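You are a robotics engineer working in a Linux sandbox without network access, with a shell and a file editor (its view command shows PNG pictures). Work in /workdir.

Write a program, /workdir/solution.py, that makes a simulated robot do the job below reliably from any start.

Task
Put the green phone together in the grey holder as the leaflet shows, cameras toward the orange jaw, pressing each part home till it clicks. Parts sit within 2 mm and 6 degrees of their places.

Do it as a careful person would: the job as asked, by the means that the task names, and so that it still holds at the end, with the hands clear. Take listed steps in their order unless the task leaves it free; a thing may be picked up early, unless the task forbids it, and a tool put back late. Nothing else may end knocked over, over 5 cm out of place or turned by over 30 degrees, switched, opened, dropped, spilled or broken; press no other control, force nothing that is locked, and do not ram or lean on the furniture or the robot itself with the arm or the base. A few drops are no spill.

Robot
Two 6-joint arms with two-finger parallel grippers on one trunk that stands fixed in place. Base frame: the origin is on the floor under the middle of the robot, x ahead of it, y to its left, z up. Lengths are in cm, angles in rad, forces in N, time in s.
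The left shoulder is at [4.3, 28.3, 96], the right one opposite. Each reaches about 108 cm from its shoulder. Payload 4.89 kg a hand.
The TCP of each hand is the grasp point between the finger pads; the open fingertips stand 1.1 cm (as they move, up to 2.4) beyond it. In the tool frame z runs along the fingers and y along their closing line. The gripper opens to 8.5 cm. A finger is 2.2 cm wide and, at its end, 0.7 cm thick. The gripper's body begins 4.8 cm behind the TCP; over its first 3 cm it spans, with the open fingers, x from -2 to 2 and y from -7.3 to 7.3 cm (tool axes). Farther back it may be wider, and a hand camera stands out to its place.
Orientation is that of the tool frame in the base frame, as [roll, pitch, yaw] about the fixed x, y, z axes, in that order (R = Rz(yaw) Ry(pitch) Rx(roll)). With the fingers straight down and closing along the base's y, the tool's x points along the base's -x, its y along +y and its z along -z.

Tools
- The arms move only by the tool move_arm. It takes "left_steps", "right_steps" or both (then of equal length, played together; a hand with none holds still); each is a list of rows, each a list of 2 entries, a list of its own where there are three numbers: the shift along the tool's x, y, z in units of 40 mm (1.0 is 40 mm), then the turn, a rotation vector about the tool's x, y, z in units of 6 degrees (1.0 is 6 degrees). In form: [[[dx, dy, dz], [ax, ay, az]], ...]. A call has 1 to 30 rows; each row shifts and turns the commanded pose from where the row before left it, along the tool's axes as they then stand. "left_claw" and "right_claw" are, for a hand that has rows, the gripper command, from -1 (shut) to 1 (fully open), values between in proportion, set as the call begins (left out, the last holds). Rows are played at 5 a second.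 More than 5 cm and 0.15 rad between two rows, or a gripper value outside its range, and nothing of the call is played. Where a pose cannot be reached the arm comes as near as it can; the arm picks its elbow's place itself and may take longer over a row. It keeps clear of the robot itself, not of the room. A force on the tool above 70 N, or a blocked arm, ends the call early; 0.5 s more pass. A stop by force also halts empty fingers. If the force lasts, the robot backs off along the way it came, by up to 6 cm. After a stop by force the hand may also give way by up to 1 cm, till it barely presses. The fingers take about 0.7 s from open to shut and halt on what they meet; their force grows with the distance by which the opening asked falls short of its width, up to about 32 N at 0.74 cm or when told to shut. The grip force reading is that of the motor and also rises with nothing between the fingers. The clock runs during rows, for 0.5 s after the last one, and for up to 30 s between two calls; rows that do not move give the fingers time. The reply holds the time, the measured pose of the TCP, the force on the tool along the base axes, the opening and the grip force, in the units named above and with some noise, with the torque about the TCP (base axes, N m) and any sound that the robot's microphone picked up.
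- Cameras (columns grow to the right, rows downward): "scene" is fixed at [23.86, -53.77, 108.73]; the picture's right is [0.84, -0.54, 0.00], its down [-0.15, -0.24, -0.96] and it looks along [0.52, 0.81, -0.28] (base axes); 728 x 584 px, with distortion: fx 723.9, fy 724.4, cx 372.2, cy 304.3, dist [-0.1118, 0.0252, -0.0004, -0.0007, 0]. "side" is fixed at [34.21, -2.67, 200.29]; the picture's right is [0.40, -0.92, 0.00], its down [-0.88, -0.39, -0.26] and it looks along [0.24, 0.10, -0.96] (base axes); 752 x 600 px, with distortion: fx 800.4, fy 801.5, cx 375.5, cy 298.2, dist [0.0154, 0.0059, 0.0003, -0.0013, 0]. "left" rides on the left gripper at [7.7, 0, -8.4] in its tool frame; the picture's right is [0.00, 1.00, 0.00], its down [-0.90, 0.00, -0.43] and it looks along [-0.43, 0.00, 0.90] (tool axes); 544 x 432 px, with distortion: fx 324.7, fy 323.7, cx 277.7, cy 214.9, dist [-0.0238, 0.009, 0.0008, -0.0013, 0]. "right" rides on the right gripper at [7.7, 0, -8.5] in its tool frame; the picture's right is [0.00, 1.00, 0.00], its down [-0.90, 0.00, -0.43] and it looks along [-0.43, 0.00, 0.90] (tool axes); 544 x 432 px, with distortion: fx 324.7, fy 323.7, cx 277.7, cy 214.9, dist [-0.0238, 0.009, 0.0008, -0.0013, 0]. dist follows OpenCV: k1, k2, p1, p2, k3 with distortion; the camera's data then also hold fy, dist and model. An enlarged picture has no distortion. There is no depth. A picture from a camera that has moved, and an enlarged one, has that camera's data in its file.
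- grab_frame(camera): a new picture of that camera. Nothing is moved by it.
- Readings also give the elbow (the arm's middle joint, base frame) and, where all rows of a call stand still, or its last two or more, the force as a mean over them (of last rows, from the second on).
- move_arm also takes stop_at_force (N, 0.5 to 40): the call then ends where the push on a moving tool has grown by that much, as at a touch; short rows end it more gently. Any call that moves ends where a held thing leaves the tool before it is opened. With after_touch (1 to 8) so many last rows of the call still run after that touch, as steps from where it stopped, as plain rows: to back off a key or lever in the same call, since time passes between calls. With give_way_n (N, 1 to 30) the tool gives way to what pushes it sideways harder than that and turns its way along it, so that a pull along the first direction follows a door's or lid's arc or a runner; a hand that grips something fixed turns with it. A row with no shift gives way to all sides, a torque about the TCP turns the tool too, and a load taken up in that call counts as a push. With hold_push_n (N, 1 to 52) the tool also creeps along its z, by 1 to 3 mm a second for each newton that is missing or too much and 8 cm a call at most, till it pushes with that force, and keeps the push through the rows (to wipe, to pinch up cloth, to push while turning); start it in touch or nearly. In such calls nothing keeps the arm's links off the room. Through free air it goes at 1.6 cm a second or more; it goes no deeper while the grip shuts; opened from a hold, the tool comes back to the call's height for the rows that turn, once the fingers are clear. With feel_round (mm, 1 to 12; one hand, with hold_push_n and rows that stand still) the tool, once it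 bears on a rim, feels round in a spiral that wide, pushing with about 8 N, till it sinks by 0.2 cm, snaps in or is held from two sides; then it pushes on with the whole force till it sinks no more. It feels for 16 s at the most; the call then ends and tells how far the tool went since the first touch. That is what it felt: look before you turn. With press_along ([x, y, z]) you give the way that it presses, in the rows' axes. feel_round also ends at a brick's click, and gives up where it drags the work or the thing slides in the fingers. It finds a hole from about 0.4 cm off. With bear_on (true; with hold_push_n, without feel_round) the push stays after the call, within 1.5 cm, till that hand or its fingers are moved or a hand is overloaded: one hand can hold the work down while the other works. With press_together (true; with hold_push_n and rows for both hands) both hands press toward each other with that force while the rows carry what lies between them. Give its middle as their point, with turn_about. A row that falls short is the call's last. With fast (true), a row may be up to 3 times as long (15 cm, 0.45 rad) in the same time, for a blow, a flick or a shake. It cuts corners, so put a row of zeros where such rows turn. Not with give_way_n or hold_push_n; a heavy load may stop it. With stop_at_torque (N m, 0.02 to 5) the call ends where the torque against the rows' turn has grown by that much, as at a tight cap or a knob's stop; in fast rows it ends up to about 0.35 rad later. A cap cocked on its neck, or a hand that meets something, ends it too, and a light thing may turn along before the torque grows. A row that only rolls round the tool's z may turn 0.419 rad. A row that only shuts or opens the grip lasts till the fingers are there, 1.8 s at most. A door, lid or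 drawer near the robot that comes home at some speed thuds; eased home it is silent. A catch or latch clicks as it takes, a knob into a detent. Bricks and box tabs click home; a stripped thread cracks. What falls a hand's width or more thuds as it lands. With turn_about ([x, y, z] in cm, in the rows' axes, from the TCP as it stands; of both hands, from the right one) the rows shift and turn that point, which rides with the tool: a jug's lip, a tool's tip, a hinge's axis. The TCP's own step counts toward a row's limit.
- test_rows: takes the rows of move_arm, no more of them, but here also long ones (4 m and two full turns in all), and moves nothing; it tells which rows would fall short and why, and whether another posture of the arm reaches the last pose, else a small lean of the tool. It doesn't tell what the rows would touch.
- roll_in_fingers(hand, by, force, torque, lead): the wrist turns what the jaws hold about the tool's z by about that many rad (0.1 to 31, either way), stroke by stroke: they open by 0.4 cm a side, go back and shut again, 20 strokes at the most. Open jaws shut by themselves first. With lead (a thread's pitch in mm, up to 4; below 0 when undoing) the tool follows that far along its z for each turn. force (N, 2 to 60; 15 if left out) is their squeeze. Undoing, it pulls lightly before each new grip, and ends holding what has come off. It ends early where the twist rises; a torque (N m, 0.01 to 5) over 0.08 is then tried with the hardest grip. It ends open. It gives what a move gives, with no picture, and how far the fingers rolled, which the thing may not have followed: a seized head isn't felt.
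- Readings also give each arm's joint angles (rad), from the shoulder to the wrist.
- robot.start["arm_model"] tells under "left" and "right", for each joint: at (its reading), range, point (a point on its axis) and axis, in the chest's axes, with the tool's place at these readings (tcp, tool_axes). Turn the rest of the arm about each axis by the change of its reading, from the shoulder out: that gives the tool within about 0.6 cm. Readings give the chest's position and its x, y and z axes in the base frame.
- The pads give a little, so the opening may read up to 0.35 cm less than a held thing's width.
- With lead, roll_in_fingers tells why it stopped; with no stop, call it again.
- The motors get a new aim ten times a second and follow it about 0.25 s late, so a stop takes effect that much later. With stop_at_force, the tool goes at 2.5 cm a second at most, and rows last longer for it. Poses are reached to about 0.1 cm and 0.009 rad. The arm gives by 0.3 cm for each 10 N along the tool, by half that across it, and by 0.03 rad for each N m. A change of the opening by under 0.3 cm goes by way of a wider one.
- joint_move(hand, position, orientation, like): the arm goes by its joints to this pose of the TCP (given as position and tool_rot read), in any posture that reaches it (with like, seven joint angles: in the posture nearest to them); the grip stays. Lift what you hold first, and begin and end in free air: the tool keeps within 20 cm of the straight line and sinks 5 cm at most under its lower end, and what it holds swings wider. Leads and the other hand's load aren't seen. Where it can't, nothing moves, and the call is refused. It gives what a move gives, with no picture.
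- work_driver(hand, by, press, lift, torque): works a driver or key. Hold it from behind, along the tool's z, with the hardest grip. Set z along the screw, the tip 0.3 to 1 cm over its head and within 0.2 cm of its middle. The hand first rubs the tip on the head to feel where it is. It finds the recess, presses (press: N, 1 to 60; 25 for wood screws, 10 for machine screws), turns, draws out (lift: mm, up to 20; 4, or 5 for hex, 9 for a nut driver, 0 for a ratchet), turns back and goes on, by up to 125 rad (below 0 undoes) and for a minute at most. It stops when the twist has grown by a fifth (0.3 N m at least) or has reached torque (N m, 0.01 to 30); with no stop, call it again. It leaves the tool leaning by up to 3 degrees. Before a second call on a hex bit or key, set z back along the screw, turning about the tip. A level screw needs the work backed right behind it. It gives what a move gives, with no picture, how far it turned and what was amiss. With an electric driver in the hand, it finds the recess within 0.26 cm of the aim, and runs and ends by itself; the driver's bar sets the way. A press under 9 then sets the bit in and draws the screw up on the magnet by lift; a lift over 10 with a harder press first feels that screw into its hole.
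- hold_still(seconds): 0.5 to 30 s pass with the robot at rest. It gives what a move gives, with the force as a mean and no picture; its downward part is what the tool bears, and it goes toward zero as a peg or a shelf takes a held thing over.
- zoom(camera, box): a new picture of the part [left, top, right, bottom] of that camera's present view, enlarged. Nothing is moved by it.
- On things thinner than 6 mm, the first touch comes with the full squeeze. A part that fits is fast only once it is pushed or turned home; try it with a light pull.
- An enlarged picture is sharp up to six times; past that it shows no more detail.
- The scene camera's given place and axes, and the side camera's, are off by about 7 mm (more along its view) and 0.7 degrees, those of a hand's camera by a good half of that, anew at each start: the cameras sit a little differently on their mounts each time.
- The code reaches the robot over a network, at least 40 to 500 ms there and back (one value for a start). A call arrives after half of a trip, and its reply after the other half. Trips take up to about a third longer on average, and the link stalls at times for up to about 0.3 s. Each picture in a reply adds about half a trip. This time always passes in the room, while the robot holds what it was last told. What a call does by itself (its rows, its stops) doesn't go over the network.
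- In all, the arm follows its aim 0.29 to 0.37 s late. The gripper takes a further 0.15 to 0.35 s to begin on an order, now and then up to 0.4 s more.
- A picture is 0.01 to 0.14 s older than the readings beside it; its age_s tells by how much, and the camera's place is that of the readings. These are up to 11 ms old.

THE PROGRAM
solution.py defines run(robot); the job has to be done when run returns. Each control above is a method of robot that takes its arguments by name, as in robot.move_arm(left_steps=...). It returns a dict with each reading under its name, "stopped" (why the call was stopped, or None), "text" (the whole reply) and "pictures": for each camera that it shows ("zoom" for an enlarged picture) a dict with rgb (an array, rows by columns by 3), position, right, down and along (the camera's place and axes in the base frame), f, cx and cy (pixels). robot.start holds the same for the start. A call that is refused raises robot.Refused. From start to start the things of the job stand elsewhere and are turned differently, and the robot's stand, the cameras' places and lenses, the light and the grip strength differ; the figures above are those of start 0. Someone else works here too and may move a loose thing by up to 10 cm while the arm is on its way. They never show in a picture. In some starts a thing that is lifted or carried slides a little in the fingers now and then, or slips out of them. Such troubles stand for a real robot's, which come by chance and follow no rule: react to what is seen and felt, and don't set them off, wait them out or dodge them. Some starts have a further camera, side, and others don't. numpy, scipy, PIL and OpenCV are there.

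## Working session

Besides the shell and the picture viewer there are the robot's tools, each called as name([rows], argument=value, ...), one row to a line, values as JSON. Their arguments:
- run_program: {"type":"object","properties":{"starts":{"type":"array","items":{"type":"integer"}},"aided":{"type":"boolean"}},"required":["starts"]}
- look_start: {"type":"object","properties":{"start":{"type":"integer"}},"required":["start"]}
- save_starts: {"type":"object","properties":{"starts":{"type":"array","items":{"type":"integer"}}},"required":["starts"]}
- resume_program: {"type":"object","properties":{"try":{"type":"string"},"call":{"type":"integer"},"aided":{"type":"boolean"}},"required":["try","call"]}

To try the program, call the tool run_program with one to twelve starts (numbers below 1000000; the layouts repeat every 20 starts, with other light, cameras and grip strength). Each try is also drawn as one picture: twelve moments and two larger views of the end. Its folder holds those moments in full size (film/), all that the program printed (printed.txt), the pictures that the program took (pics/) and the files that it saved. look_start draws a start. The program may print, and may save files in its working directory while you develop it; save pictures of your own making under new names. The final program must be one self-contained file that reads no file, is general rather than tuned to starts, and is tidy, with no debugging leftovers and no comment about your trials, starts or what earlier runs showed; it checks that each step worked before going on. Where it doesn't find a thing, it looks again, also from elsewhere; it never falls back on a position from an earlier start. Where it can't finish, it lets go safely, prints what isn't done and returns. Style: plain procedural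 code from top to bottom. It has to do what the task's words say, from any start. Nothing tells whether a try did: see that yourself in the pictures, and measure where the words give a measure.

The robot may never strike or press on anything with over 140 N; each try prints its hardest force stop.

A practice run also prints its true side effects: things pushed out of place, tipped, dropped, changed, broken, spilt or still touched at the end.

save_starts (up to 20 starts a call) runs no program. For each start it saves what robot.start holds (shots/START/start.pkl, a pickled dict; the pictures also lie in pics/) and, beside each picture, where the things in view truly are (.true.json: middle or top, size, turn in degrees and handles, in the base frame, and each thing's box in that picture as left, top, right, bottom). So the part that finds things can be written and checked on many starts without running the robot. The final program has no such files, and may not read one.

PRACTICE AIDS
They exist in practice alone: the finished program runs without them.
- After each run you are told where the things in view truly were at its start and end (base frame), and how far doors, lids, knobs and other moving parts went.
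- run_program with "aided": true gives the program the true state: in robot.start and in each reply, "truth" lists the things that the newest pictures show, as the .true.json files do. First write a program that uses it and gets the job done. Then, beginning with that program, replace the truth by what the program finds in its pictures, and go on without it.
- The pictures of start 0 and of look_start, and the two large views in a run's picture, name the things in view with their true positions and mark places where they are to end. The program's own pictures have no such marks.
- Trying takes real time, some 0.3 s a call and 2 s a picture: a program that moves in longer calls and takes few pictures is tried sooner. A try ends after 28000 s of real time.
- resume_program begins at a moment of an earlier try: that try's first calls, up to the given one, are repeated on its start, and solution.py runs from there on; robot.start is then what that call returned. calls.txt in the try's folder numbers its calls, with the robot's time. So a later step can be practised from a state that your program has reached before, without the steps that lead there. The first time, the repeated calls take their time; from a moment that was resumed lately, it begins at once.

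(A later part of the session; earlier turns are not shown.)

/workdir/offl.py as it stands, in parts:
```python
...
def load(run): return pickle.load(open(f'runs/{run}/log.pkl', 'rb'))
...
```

```bash
cd /workdir && cat offl.py && cat models0.py && cat models1.py && cat mont.py && cat exp4.py
```

```text
from core1 import *
from mont import mont
def load(run): return pickle.load(open(f'runs/{run}/log.pkl', 'rb'))
def adjust(views, solids, pose, mount, free_mount=True, model_sigma=0, reaches=(12, 6, 3, 2, 2), spacing=.15, others=[], tilt=0.0, free_f=False, verbose=True, fixed=None):
    """Bundle adjustment: pose, mount, per-view offsets, the model's numbers."""
    S0 = solids.copy(); solids = solids.copy(); nv = len(views); f0 = [v['f'] for v in views]
    nm = solids[:, :6].size if model_sigma else 0
    x = np.zeros(6 + 7 + 3 * nv + nm)
    sig = np.r_[1, 1, 1, tilt + 1e-6, tilt + 1e-6, .2, np.full(3, .5 if free_mount else 1e-6), np.full(3, .01 if free_mount else 1e-7), .03 if free_f else 1e-7, np.full(3 * nv, .013), np.full(nm, model_sigma)]
    if nm and fixed is not None: sig[-nm:][fixed.ravel()] = 1e-5
    def unpack(x):
        S = S0.copy()
        if nm:
            D = x[-nm:].reshape(-1, 6).copy()
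            rd = S0[:, 6] > 0; D[rd, 4] = D[rd, 1] + D[rd, 3] - D[rd, 0]
            flat = S0[:, 5] - S0[:, 2] < .051; D[flat, 2] = D[flat, 5]
            S[:, :6] += D
        return nudged(pose, x[:6]), [nudged(v['given'], mount[:6] + x[6:12] + np.r_[x[13 + 3 * i:16 + 3 * i], 0, 0, 0]) for i, v in enumerate(views)], S
    for it, reach in enumerate(reaches):
        T, cams, S = unpack(x)
        for v, c, f in zip(views, cams, f0): v['camera'] = c; v['f'] = f * (1 + x[12])
        ms = [match_edges(v, S, T, others, reach, spacing) for v in views]
        def res(y):
            T, cams, S = unpack(y * sig); out = []
            for v, c, m, f in zip(views, cams, ms, f0):
                if m is None: continue
                P = S[m['index'], :3] + m['frac'] * (S[m['index'], 3:6] - S[m['index'], :3]); v['f'] = f * (1 + y[12] * sig[12])
                out.append(((project(v, apply(T, P), c) - m['at']) * m['normal']).sum(1))
            return np.concatenate(out)
        y = x / sig; k = max(.6, reach / 4)
        r = res(y); J = np.array([(res(y + 1e-3 * e) - r) / 1e-3 for e in np.eye(len(y))]).T
        act = np.ones(len(y), bool)
        if nm and it < 2: act[-nm:] = False
        d = np.zeros(len(y))
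        for _ in range(12):
            w = 1 / (1 + ((r + J @ d) / k) ** 2) / (2 * k) ** 2
            A = J[:, act]
            d[act] = -np.linalg.solve(A.T @ (A * w[:, None]) + np.eye(act.sum()), A.T @ (w * r) + y[act])
        x = (y + d) * sig; r = res(y + d)
        if verbose: print(reach, len(r), sum(m['seen'] for m in ms if m), 'med', np.median(abs(r)).round(2), 'pose', unpack(x)[0][:3, 3], round(yaw_of(unpack(x)[0]), 2), 'mount', (mount[:6] + x[6:12]).round(4), 'f', x[12].round(4))
    T, cams, S = unpack(x)
    for v, c, f in zip(views, cams, f0): v['camera'] = c; v['f'] = f * (1 + x[12])
    ms = [match_edges(v, S, T, others, 3, spacing) for v in views]
    if verbose: print('view offsets rms', x[13:13 + 3 * nv].reshape(-1, 3).std(0))
    return T, mount[:6] + x[6:12], S, ms
def show(S):
    for s in S: print('  ', 'disc' if s[6] else 'box ', s[[0, 3, 1, 4, 2, 5]].round(3), s[7:].astype(int))
from core1 import *
BLACK, FLOOR, WHITE = (48, 46, 44), (160, 150, 135), (225, 215, 200)
GREY, ORANGE, BED = (100, 98, 95), (225, 100, 30), (52, 50, 47)
def wall(u0, u1, v0, v1): return box(u0, u1, v0, v1, .3, .415, BLACK)
M = {}
M['frame'] = [box(-6.5, 6.5, -2.9, 2.9, 0, .3, BLACK), box(-6.23, 6.23, -2.63, 2.63, .3, .301, FLOOR),
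  box(-3.3, 1.9, .8, 1.6, .3, .305, WHITE), box(-3.3, 1.9, -1.6, -.8, .3, .305, WHITE),
  wall(6.23, 6.34, -2.63, 2.63), wall(-6.34, -6.23, -2.63, 2.63),
  wall(1., 6.23, 2.63, 2.74), wall(1., 6.23, -2.74, -2.63), wall(-6.23, -2.4, 2.63, 2.74), wall(-6.23, -2.4, -2.74, -2.63),
  wall(2.34, 2.46, -2.63, 2.63), wall(-3.86, -3.74, -2.63, 2.63),
  wall(2.46, 6.23, .88, 1.0), wall(4.49, 4.61, 1., 2.63), wall(5.17, 5.3, -2.63, .88),
  wall(-5.04, -4.92, -.41, 2.63), wall(-6.23, -3.86, -.53, -.41),
  wall(1., 2.34, 2.3, 2.5), wall(1., 2.34, -2.5, -2.3), wall(-3.74, -2.4, 2.3, 2.5), wall(-3.74, -2.4, -2.5, -2.3),
  wall(2.46, 3.14, 1., 2.63), wall(5.3, 6.23, -2.63, -1.02), wall(-4.92, -3.86, -.41, .61)]
M['holder'] = [box(-9.3, 9.3, -4.2, 4.2, 0, .6, GREY), box(-6.5, 6.5, -1.93, 1.93, .6, 2., BED)]
for s, c in ((1, ORANGE), (-1, WHITE)):
    u = lambda a, b: sorted((s * a, s * b))
    M['holder'] += [box(*u(6.53, 7.41), -3.49, 3.49, .6, 2.15, c), box(*u(6.68, 7.41), -3.49, 3.49, 2.15, 2.3, c)]
    for t in (1, -1):
        v = lambda a, b: sorted((t * a, t * b))
        M['holder'] += [box(*u(5.3, 6.53), *v(2.93, 3.49), .6, 2.15, c), box(*u(5.3, 6.53), *v(3.08, 3.49), 2.15, 2.3, c)]
M = {k: np.array(v, float) for k, v in M.items()}
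from core1 import *
BLACK, STEEL, GOLD, COPPER = (48, 48, 48), (185, 185, 178), (205, 160, 45), (200, 115, 35)
def mark(u0, u1, v0, v1, z, c): return box(u0, u1, v0, v1, z - .01, z, c)
P = {}
P['main board'] = [box(-1.3, 1.3, -1.7, 1.7, 0, .15, (42, 92, 52)), box(-.49, 1.17, -.29, 1.56, .15, .3, STEEL), box(.1, 1.11, -1.51, -.51, .15, .27, BLACK), box(-.69, -.15, -1.31, -.61, .15, .25, BLACK), box(-1.17, -.9, .73, 1.52, .15, .27, GOLD), box(-1.17, -.9, -1.09, -.31, .15, .27, GOLD)]
P['main camera'] = [box(-.76, .76, -.76, .76, 0, .5, STEEL), disc(0, .09, .6, .55, BLACK), mark(-.66, .67, -.76, -.59, .52, COPPER)]
P['earpiece'] = [box(-.43, .43, -.9, .9, 0, .45, BLACK), mark(-.3, .31, -.4, .78, .46, (115, 115, 108)), mark(.08, .29, -.82, -.51, .46, GOLD), mark(-.29, -.08, -.82, -.51, .46, GOLD)]
P['wide camera'] = [box(-.63, .63, -.76, .76, 0, .45, BLACK), disc(0, .09, .47, .49, (65, 105, 180)), disc(0, .09, .255, .5, (25, 25, 25)), mark(-.53, .53, -.76, -.59, .47, COPPER)]
P['usb board'] = [box(-.55, .55, -1.47, 1.47, 0, .12, (35, 65, 115)), box(.18, .47, .49, 1.38, .12, .27, GOLD), box(-.44, -.03, .78, 1.38, .12, .25, BLACK), box(-.53, .19, -1.41, -.56, .12, .26, STEEL)]
P['vibration motor'] = [box(-.48, .48, -.975, .975, 0, .4, STEEL), mark(-.4, .41, -.94, -.48, .41, COPPER)] + [disc(u, v, .065, .405, BLACK) for u in (-.26, .26) for v in (-.1, .7)]
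P['loudspeaker'] = [box(-1.13, 1.13, -1., 1., 0, .5, BLACK), mark(-.93, .34, -.8, .8, .51, (175, 170, 135)), mark(.61, .94, .36, .64, .51, GOLD), mark(.61, .94, -.09, .19, .51, GOLD)] + [mark(-.83, .25, v - .033, v + .033, .515, BLACK) for v in np.arange(8) * .18 - .63]
P['board cover'] = [box(-1.3, 1.3, -1.71, 1.71, 0, .2, STEEL), mark(-1.15, 1.15, .83, 1.57, .205, (38, 38, 40))]
P['port cover'] = [box(-.55, .55, -1.475, 1.475, 0, .2, STEEL), mark(-.4, .4, .59, 1.34, .205, (38, 38, 40))]
P['slim battery'] = [box(-2.98, 2.98, -2.25, 2.25, 0, .45, (225, 175, 35)), mark(-2.65, 2.12, -1.9, 1.9, .455, (225, 215, 200)), mark(2.34, 2.92, -2.15, 2.15, .46, BLACK)] + [mark(2.42, 2.82, v - .2, v + .2, .47, (215, 145, 40)) for v in (-.5, -1.1, -1.7)]
P['green back shell'] = [box(-6.46, 6.46, -2.88, 2.88, 0, .75, (55, 120, 70)), mark(2.9, 6.2, .98, 2.66, .8, (30, 28, 26))]
P = {k: np.array(v, float) for k, v in P.items()}
import sys, cv2, numpy as np, glob
def mont(files, out, cols=3, size=(544,432), rot=False):
    ims=[]
    for f in files:
        im=cv2.imread(f) if isinstance(f,str) else f
        if rot: im=im[::-1,::-1]
        im=cv2.resize(im,size,interpolation=cv2.INTER_AREA if im.shape[1]>size[0] else cv2.INTER_CUBIC).copy()
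        if isinstance(f,str): cv2.putText(im,f.split('/')[-1][:-4],(4,14),0,0.5,(0,0,255),1)
        ims.append(im)
    while len(ims)%cols: ims.append(np.zeros_like(ims[0]))
    cv2.imwrite(out,np.vstack([np.hstack(ims[i:i+cols]) for i in range(0,len(ims),cols)]))
if __name__=='__main__':
    mont(sys.argv[4:],sys.argv[1],int(sys.argv[2]),(int(sys.argv[3]),int(int(sys.argv[3])*432/544)))
def run(robot):
    init(robot)
    T = {t['name']: t for t in robot.start['truth']}
    F = np.array(T['bare phone frame']['centre'])
    go(robot, 'right', [50, -40, 100], DOWN)
    h = 'left'
    for n, size, offs, d in (('slim battery', 8, [0], 19), ('green back shell', 9, [-4, 4], 20)):
        B = np.array(T[n]['centre'])
        for yaw, pitch, roll in ((0,0,0),(0,25,0),(70,0,0),(-70,0,0),(0,-20,0)):
            R = rz(yaw) @ ry(pitch) @ rx(roll) @ DOWN
            go(robot, h, aim(B, R, d + 2), R, still=3)
            for dx in offs: zoom_at(robot, h, B + [dx, 0, 0], size, n)
    go(robot, h, [55, 20, 100], DOWN)
    go(robot, h, [45, 42, 100], DOWN)
    h = 'right'
    go(robot, h, [62, -10, 95], DOWN)
    for yaw, pitch, roll in ((0,0,0),(0,25,0),(85,0,0),(-70,0,0),(0,-20,0),(0,15,25),(40,0,0)):
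        R = rz(yaw) @ ry(pitch) @ rx(roll) @ DOWN
        go(robot, h, aim(F, R, 21), R, still=3)
        zoom_at(robot, h, F, 16, 'frame')
    H = np.array([70.03, -0.1, 76])
    for yaw, pitch, roll in ((0,0,0),(0,25,0),(85,0,0),(-70,0,0)):
        R = rz(yaw) @ ry(pitch) @ rx(roll) @ DOWN
        go(robot, h, aim(H, R, 22), R, still=3)
        zoom_at(robot, h, H, 22, 'holder')
    for yaw, pitch, roll in ((-85,0,0),(0,25,0),(0,-20,0),(85,0,0)):
        R = rz(yaw) @ ry(pitch) @ rx(roll) @ DOWN
        for n in ['main board', 'loudspeaker', 'main camera', 'vibration motor', 'usb board', 'earpiece', 'wide camera', 'board cover', 'port cover']:
            B = np.array(T[n]['centre'])
            go(robot, h, aim(B, R, 18.5), R, still=2); zoom_at(robot, h, B, 4, n)
    dump()
```

View /workdir/start0/pics/000_scene.png

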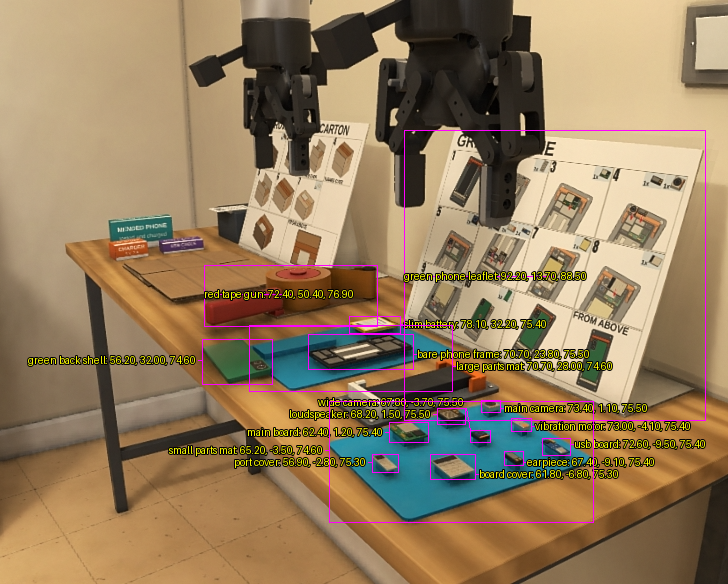

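```bash
cd /workdir && ls my runs runs/007_start1 | head -100; python -c "
import pickle,numpy as np
np.set_printoptions(suppress=True,linewidth=200,precision=3)
d=pickle.load(open('my/parts_fit.pkl','rb'))
print(type(d))
for k,v in d.items():
    print(k)
    if isinstance(v,tuple):
        for a in v: print(a)
    else: print(v)
mL,mR,S=pickle.load(open('my/cal1.pkl','rb'));print(mL,mR);print(S[:,[0,3,1,4,2,5]])
"
```

```text
my:
cal1.pkl
leaf_a.png
leaf_b.png
m1.png
m2.png
ov_a1.png
ov_a2.png
ov_b1.png
ov_b2.png
parts_fit.pkl
x_ba1.npy

runs:
002_start2
003_start2
004_start1
005_start1
006_start1
007_start1

runs/007_start1:
calls.txt
film
film.png
log.pkl
pics
printed.txt
solution.py
<class 'dict'>
main board
[[ -1.307  -1.721  -0.      1.307   1.721   0.126   0.     42.     92.     52.   ]
 [ -0.503  -0.297   0.15    1.152   1.565   0.263   0.    185.    185.    178.   ]
 [  0.092  -1.518   0.15    1.116  -0.505   0.261   0.     48.     48.     48.   ]
 [ -0.707  -1.319   0.15   -0.153  -0.601   0.251   0.     48.     48.     48.   ]
 [ -1.19    0.723   0.15   -0.918   1.517   0.26    0.    205.    160.     45.   ]
 [ -1.191  -1.1     0.15   -0.918  -0.303   0.261   0.    205.    160.     45.   ]]
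main camera
[[ -0.769  -0.764   0.      0.769   0.764   0.484   0.    185.    185.    178.   ]
 [ -0.609  -0.53    0.533   0.612   0.69    0.535   1.     48.     48.     48.   ]
 [ -0.667  -0.765   0.516   0.67   -0.588   0.526   0.    200.    115.     35.   ]]
earpiece
[[ -0.424  -0.898   0.      0.424   0.898   0.387   0.     48.     48.     48.   ]
 [ -0.31   -0.403   0.419   0.307   0.784   0.429   0.    115.    115.    108.   ]
 [  0.071  -0.823   0.42    0.288  -0.507   0.43    0.    205.    160.     45.   ]
 [ -0.29   -0.825   0.42   -0.074  -0.508   0.43    0.    205.    160.     45.   ]]
wide camera
[[ -0.629  -0.764   0.      0.629   0.764   0.413   0.     48.     48.     48.   ]
 [ -0.47   -0.39    0.48    0.467   0.548   0.482   1.     65.    105.    180.   ]
 [ -0.254  -0.175   0.49    0.253   0.332   0.492   1.     25.     25.     25.   ]
 [ -0.535  -0.764   0.452   0.531  -0.593   0.462   0.    200.    115.     35.   ]]
usb board
[[ -0.549  -1.477  -0.      0.549   1.477   0.149   0.     35.     65.    115.   ]
 [  0.176   0.483   0.12    0.448   1.377   0.312   0.    205.    160.     45.   ]
 [ -0.453   0.783   0.12   -0.028   1.38    0.307   0.     48.     48.     48.   ]
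 [ -0.494  -1.42    0.12    0.185  -0.563   0.268   0.    185.    185.    178.   ]]
vibration motor
[[ -0.484  -0.975   0.      0.484   0.975   0.363   0.    185.    185.    178.   ]
 [ -0.412  -0.939   0.386   0.403  -0.481   0.396   0.    200.    115.     35.   ]
 [ -0.318  -0.158   0.393  -0.203  -0.043   0.395   1.     48.     48.     48.   ]
 [ -0.318   0.642   0.392  -0.203   0.757   0.394   1.     48.     48.     48.   ]
 [  0.203  -0.158   0.393   0.318  -0.043   0.395   1.     48.     48.     48.   ]
 [  0.203   0.642   0.392   0.318   0.757   0.394   1.     48.     48.     48.   ]]
loudspeaker
[[ -1.121  -1.001   0.      1.121   1.001   0.445   0.     48.     48.     48.   ]
 [ -0.958  -0.808   0.484   0.328   0.808   0.494   0.    175.    170.    135.   ]
 [  0.583   0.354   0.494   0.93    0.648   0.504   0.    205.    160.     45.   ]
 [  0.583  -0.096   0.497   0.929   0.199   0.507   0.    205.    160.     45.   ]
 [ -0.856  -0.668   0.496   0.232  -0.6     0.506   0.     48.     48.     48.   ]
 [ -0.856  -0.488   0.497   0.232  -0.42    0.507   0.     48.     48.     48.   ]
 [ -0.856  -0.308   0.496   0.232  -0.24    0.506   0.     48.     48.     48.   ]
 [ -0.856  -0.127   0.496   0.231  -0.06    0.506   0.     48.     48.     48.   ]
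 [ -0.856   0.052   0.495   0.231   0.12    0.505   0.     48.     48.     48.   ]
 [ -0.856   0.232   0.496   0.231   0.3     0.506   0.     48.     48.     48.   ]
 [ -0.856   0.412   0.496   0.232   0.48    0.506   0.     48.     48.     48.   ]
 [ -0.856   0.593   0.496   0.231   0.66    0.506   0.     48.     48.     48.   ]]
board cover
[[ -1.304  -1.717  -0.      1.304   1.717   0.192   0.    185.    185.    178.   ]
 [ -1.164   0.825   0.204   1.156   1.573   0.214   0.     38.     38.     40.   ]]
port cover
[[ -0.538  -1.471  -0.      0.538   1.471   0.207   0.    185.    185.    178.   ]
 [ -0.418   0.587   0.218   0.389   1.334   0.228   0.     38.     38.     40.   ]]
slim battery
[[ -2.99   -2.25    0.      2.99    2.25    0.399   0.    225.    175.     35.   ]
 [ -2.649  -1.899   0.418   2.129   1.899   0.428   0.    225.    215.    200.   ]
 [  2.351  -2.152   0.416   2.914   2.153   0.426   0.     48.     48.     48.   ]
 [  2.411  -0.7     0.427   2.841  -0.3     0.437   0.    215.    145.     40.   ]
 [  2.41   -1.301   0.43    2.842  -0.899   0.44    0.    215.    145.     40.   ]
 [  2.412  -1.9     0.43    2.843  -1.499   0.44    0.    215.    145.     40.   ]]
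green back shell
[[ -6.479  -2.902   0.      6.479   2.902   0.741   0.     55.    120.     70.   ]
 [  2.88    0.948   0.798   6.191   2.65    0.808   0.     30.     28.     26.   ]]
[ 0.024 -0.186 -0.057 -0.005  0.003 -0.001] [-0.224 -0.299  0.132  0.004 -0.002  0.005]
[[-6.5    6.5   -2.9    2.9   -0.     0.3  ]
 [-6.228  6.231 -2.634  2.624  0.3    0.301]
 [-3.304  1.902  0.795  1.599  0.3    0.305]
 [-3.305  1.902 -1.606 -0.802  0.3    0.305]
 [ 6.232  6.348 -2.63   2.63   0.3    0.427]
 [-6.34  -6.229 -2.63   2.63   0.3    0.478]
 [ 1.     6.23   2.625  2.74   0.3    0.49 ]
 [ 1.     6.23  -2.74  -2.633  0.3    0.49 ]
 [-6.23  -2.4    2.619  2.74   0.3    0.47 ]
 [-6.23  -2.4   -2.74  -2.632  0.3    0.484]
 [ 2.332  2.47  -2.63   2.63   0.3    0.439]
 [-3.873 -3.731 -2.63   2.63   0.3    0.419]
 [ 2.46   6.23   0.878  1.016  0.3    0.436]
 [ 4.486  4.622  1.     2.63   0.3    0.439]
 [ 5.166  5.303 -2.63   0.88   0.3    0.439]
 [-5.055 -4.91  -0.41   2.63   0.3    0.414]
 [-6.23  -3.86  -0.541 -0.404  0.3    0.431]
 [ 1.001  2.34   2.294  2.502  0.3    0.428]
 [ 1.001  2.34  -2.493 -2.296  0.3    0.397]
 [-3.74  -2.392  2.294  2.497  0.3    0.433]
 [-3.74  -2.392 -2.492 -2.296  0.3    0.398]
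 [ 2.46   3.153  1.     2.63   0.3    0.425]
 [ 5.3    6.23  -2.63  -1.003  0.3    0.42 ]
 [-4.92  -3.86  -0.41   0.596  0.3    0.425]]
```

```bash
cd /workdir && ls runs/007_start1/pics | head -100 | tr '\n' ' '; echo; ls runs/005_start1/pics | tr '\n' ' '; cat shots/0/pics/000_side.true.json | head -c 3000
```

```text
000_left.json 000_left.png 000_right.json 000_right.png 000_scene.json 000_scene.png 000_side.json 000_side.png 003_zoom.json 003_zoom.png 006_zoom.json 006_zoom.png 008_zoom.json 008_zoom.png 011_zoom.json 011_zoom.png 013_zoom.json 013_zoom.png 016_zoom.json 016_zoom.png 017_zoom.json 017_zoom.png 019_zoom.json 019_zoom.png 020_zoom.json 020_zoom.png 023_zoom.json 023_zoom.png 024_zoom.json 024_zoom.png 027_zoom.json 027_zoom.png 028_zoom.json 028_zoom.png 030_zoom.json 030_zoom.png 031_zoom.json 031_zoom.png 038_zoom.json 038_zoom.png 040_zoom.json 040_zoom.png 043_zoom.json 043_zoom.png 046_zoom.json 046_zoom.png 048_zoom.json 048_zoom.png 051_zoom.json 051_zoom.png 053_zoom.json 053_zoom.png 056_zoom.json 056_zoom.png 058_zoom.json 058_zoom.png 061_zoom.json 061_zoom.png 064_zoom.json 064_zoom.png 066_zoom.json 066_zoom.png 068_zoom.json 068_zoom.png 071_zoom.json 071_zoom.png 073_zoom.json 073_zoom.png 075_zoom.json 075_zoom.png 077_zoom.json 077_zoom.png 080_zoom.json 080_zoom.png 082_zoom.json 082_zoom.png 084_zoom.json 084_zoom.png 087_zoom.json 087_zoom.png 089_zoom.json 089_zoom.png 091_zoom.json 091_zoom.png 093_zoom.json 093_zoom.png 096_zoom.json 096_zoom.png 098_zoom.json 098_zoom.png 100_zoom.json 100_zoom.png 102_zoom.json 102_zoom.png 105_zoom.json 105_zoom.png 107_zoom.json 107_zoom.png 109_zoom.json 109_zoom.png 
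000_left.json 000_left.png 000_right.json 000_right.png 000_scene.json 000_scene.png 000_side.json 000_side.png 038_zoom.json 038_zoom.png 039_zoom.json 039_zoom.png 042_zoom.json 042_zoom.png 043_zoom.json 043_zoom.png 045_zoom.json 045_zoom.png 046_zoom.json 046_zoom.png 049_zoom.json 049_zoom.png 050_zoom.json 050_zoom.png 053_zoom.json 053_zoom.png 054_zoom.json 054_zoom.png 056_zoom.json 056_zoom.png 057_zoom.json 057_zoom.png 060_zoom.json 060_zoom.png 061_zoom.json 061_zoom.png 063_zoom.json 063_zoom.png 064_zoom.json 064_zoom.png 067_zoom.json 067_zoom.png 068_zoom.json 068_zoom.png 070_zoom.json 070_zoom.png 071_zoom.json 071_zoom.png 074_zoom.json 074_zoom.png 075_zoom.json 075_zoom.png 077_zoom.json 077_zoom.png 078_zoom.json 078_zoom.png 081_zoom.json 081_zoom.png 082_zoom.json 082_zoom.png 084_zoom.json 084_zoom.png 085_zoom.json 085_zoom.png 088_zoom.json 088_zoom.png 089_zoom.json 089_zoom.png 091_zoom.json 091_zoom.png 092_zoom.json 092_zoom.png 096_zoom.json 096_zoom.png 101_zoom.json 101_zoom.png 106_zoom.json 106_zoom.png 111_zoom.json 111_zoom.png 116_zoom.json 116_zoom.png 121_zoom.json 121_zoom.png 126_zoom.json 126_zoom.png 130_zoom.json 130_zoom.png {"time_s": 0.0, "things": [{"name": "bare phone frame", "centre": [70.7, 23.8, 75.5], "size": [5.8, 13.0, 0.6], "yaw": -90.0, "tilt": 0, "foot_top_z": [75.2, 75.8], "box": [283, 193, 346, 275]}, {"name": "main board", "centre": [62.4, 1.2, 75.4], "size": [3.4, 2.6, 0.3], "yaw": -95.0, "tilt": 0, "foot_top_z": [75.2, 75.5], "box": [409, 321, 435, 345]}, {"name": "main camera", "centre": [73.4, 1.1, 75.5], "size": [1.5, 1.5, 0.6], "yaw": -95.0, "tilt": 0, "foot_top_z": [75.2, 75.8], "box": [442, 266, 455, 279]}, {"name": "earpiece", "centre": [67.4, -9.1, 75.4], "size": [1.8, 0.9, 0.5], "yaw": -95.0, "tilt":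 0, "foot_top_z": [75.2, 75.7], "box": [487, 326, 499, 335]}, {"name": "wide camera", "centre": [67.8, -3.7, 75.5], "size": [1.5, 1.3, 0.5], "yaw": -95.0, "tilt": 0, "foot_top_z": [75.2, 75.7], "box": [457, 309, 469, 320]}, {"name": "usb board", "centre": [72.6, -9.5, 75.4], "size": [3.0, 1.1, 0.3], "yaw": -95.0, "tilt": 0, "foot_top_z": [75.2, 75.5], "box": [497, 296, 516, 310]}, {"name": "vibration motor", "centre": [73.0, -4.1, 75.4], "size": [2.0, 1.0, 0.4], "yaw": -95.0, "tilt": 0, "foot_top_z": [75.2, 75.6], "box": [471, 282, 483, 293]}, {"name": "loudspeaker", "centre": [68.2, 1.5, 75.5], "size": [2.0, 2.3, 0.5], "yaw": -95.0, "tilt": 0, "foot_top_z": [75.2, 75.7], "box": [425, 291, 442, 309]}, {"name": "slim battery", "centre": [78.1, 32.2, 75.4], "size": [4.5, 6.0, 0.5], "yaw": -90.0, "tilt": 0, "foot_top_z": [75.2, 75.7], "box": [284, 156, 308, 186]}, {"name": "board cover", "centre": [61.8, -6.8, 75.3], "size": [3.4, 2.6, 0.2], "yaw": -95.0, "tilt": 0, "foot_top_z": [75.2, 75.4], "box": [453, 344, 479, 368]}, {"name": "port cover", "centre": [56.9, -2.8, 75.3], "size": [3.0, 1.1, 0.2], "yaw": -95.0, "tilt": 0, "foot_top_z": [75.2, 75.4], "box": [421, 367, 441, 382]}, {"name": "green back shell", "centre": [56.2, 32.0, 74.6], "size": [5.8, 13.0, 0.8], "yaw": 174.0, "tilt": 4, "foot_top_z": [74.0, 75.2], "box": [211, 272, 275, 328]}, {"name": "large parts mat", "centre": [70.7, 28.0, 74.6], "size": [17.0, 25.0, 1.2], "yaw": -90.0, "tilt": 0, "foot_top_z": [74.0, 75.2], "box": [231, 145, 368, 312]}, {"name": "small parts mat", "centre": [65.2, -3.5, 74.6], "size": [16.0, 21.5, 1.2], "yaw": -95.0, "tilt": 0, "foot_top_z": [74.0, 75.2], "box": [381, 253, 526, 411]}, {"name": "green phone leaflet", "centre": [92.2, 13.7, 88.5], "size": [42.0, 13.6, 29.0], "yaw": -89.0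, "tilt": 0, "foot_top_z": [74.0, 103.0], "box": [293, -6, 586, 230]}, {"name": "red tape gun", "centre": [72.4, 50.4, 76.9], "size": [30.7, 12.5, 5.8], "yaw": 10.0, "tilt": 0, "foot_top_z": [74.0, 79.8], "handles": [[63.5, 47.1, 76.9]], "box": [138, 78, 237, 205]}]}
```

View /workdir/my/leaf_a.png

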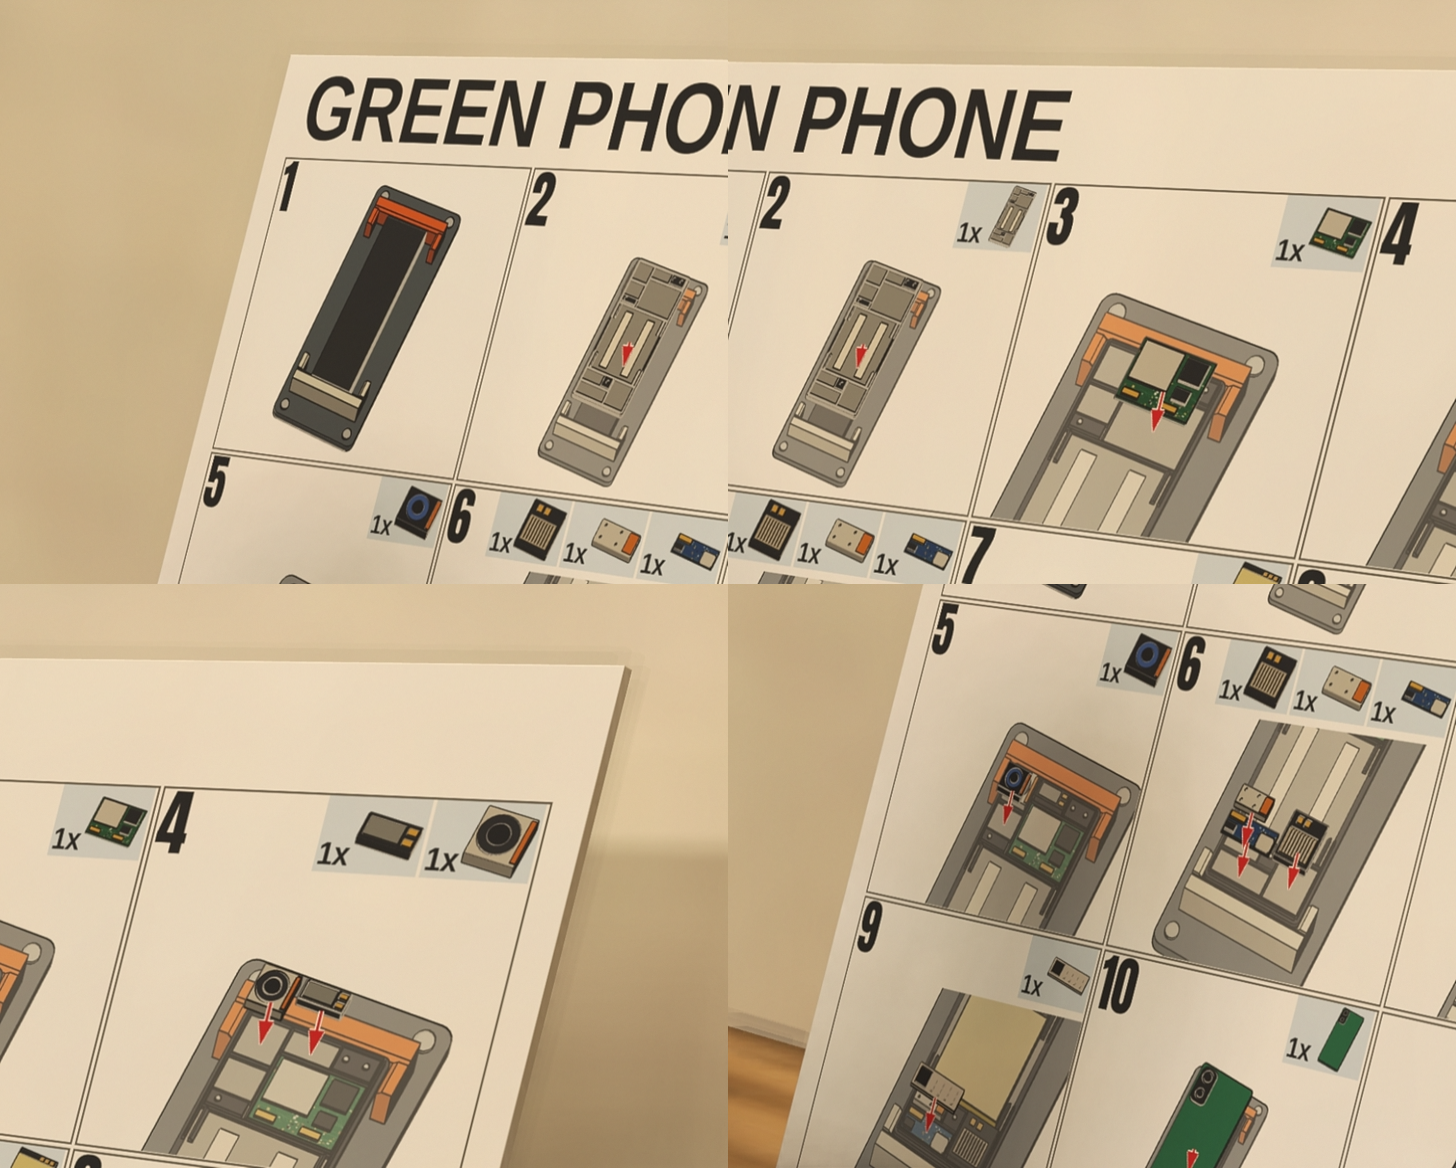

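View /workdir/my/leaf_b.png

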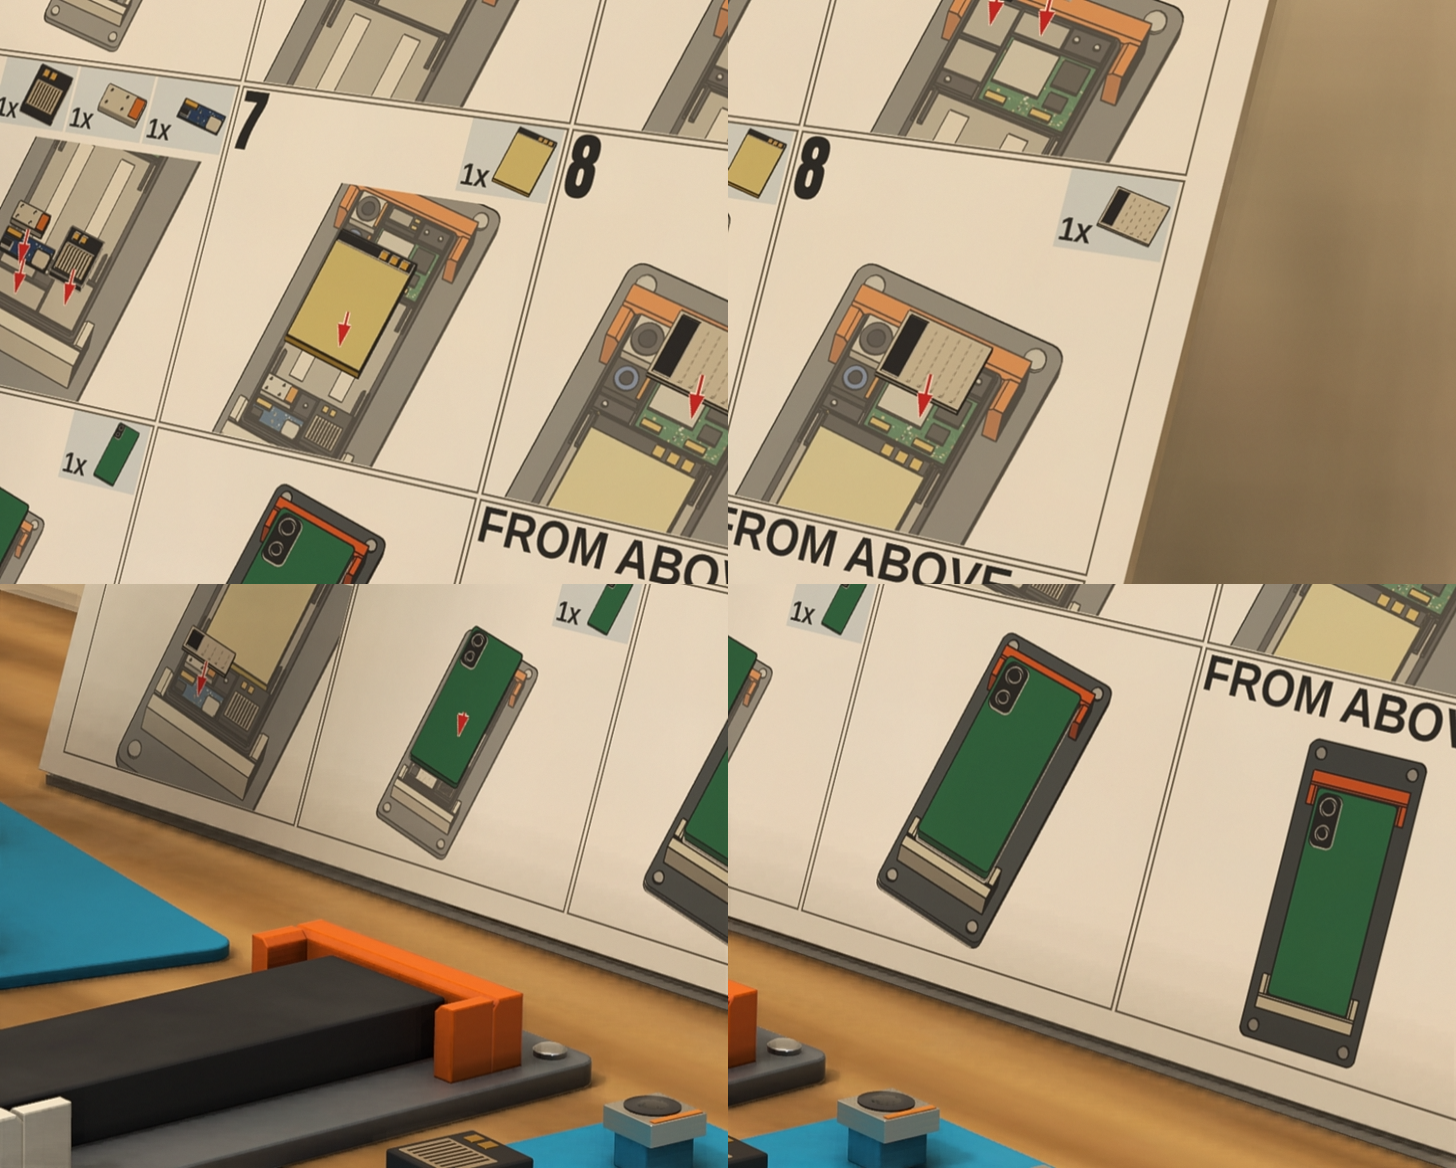

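```bash
cd /workdir && python -c "
from offl import *
for run in ['005_start1','007_start1']:
    L=load(run)
    for i,l in enumerate(L):
        if run[2]=='5' or l['tag'] in ('frame','holder'): print(run,i,l['tag'],l['hand'],l['read'][l['hand']+'_opening'],round(l['pic']['f']), end=' | ')
"; python mont.py my/m1.png 3 520 runs/005_start1/pics/{096,101,106,111,116,121,126,130}_zoom.png runs/005_start1/pics/038_zoom.png
```

```text
005_start1 0 frame left 8.53 1180 | 005_start1 1 frame left 8.53 1387 | 005_start1 2 frame left 8.53 1262 | 005_start1 3 frame left 8.53 1276 | 005_start1 4 frame left 8.53 1186 | 005_start1 5 frame left 8.53 1336 | 005_start1 6 frame left 8.53 1254 | 005_start1 7 frame left 8.53 1276 | 005_start1 8 frame left 8.53 1189 | 005_start1 9 frame left 8.53 1343 | 005_start1 10 frame left 8.53 1258 | 005_start1 11 frame left 8.53 1273 | 005_start1 12 frame left 8.53 1092 | 005_start1 13 frame left 8.53 1433 | 005_start1 14 frame left 8.53 1213 | 005_start1 15 frame left 8.53 1312 | 005_start1 16 frame left 8.53 1213 | 005_start1 17 frame left 8.53 1315 | 005_start1 18 holder left 8.53 931 | 005_start1 19 holder left 8.53 1230 | 005_start1 20 holder left 8.53 1075 | 005_start1 21 holder left 8.53 1084 | 005_start1 22 holder left 8.53 997 | 005_start1 23 holder left 8.53 1156 | 005_start1 24 holder left 8.53 1002 | 005_start1 25 holder left 8.53 1151 | 005_start1 26 holder left 8.53 829 | 005_start1 27 holder left 8.53 1334 | 005_start1 28 holder left 8.53 996 | 005_start1 29 holder left 8.53 1163 | 005_start1 30 holder left 8.53 1000 | 005_start1 31 holder left 8.53 1164 | 005_start1 32 fingers left 8.53 546 | 005_start1 33 fingers left 6.84 568 | 005_start1 34 fingers left 5.54 570 | 005_start1 35 fingers left 4.25 566 | 005_start1 36 fingers left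 2.92 572 | 005_start1 37 fingers left 1.72 568 | 005_start1 38 fingers left 0.86 572 | 005_start1 39 fingers left 0.0 568 | 007_start1 15 frame right 8.53 717 | 007_start1 16 frame right 8.53 704 | 007_start1 17 frame right 8.53 705 | 007_start1 18 frame right 8.53 702 | 007_start1 19 frame right 8.53 705 | 007_start1 20 frame right 8.53 705 | 007_start1 21 frame right 8.53 708 | 007_start1 22 holder right 8.53 537 | 007_start1 23 holder right 8.53 535 | 007_start1 24 holder right 8.53 539 | 007_start1 25 holder right 8.53 535 | 
```

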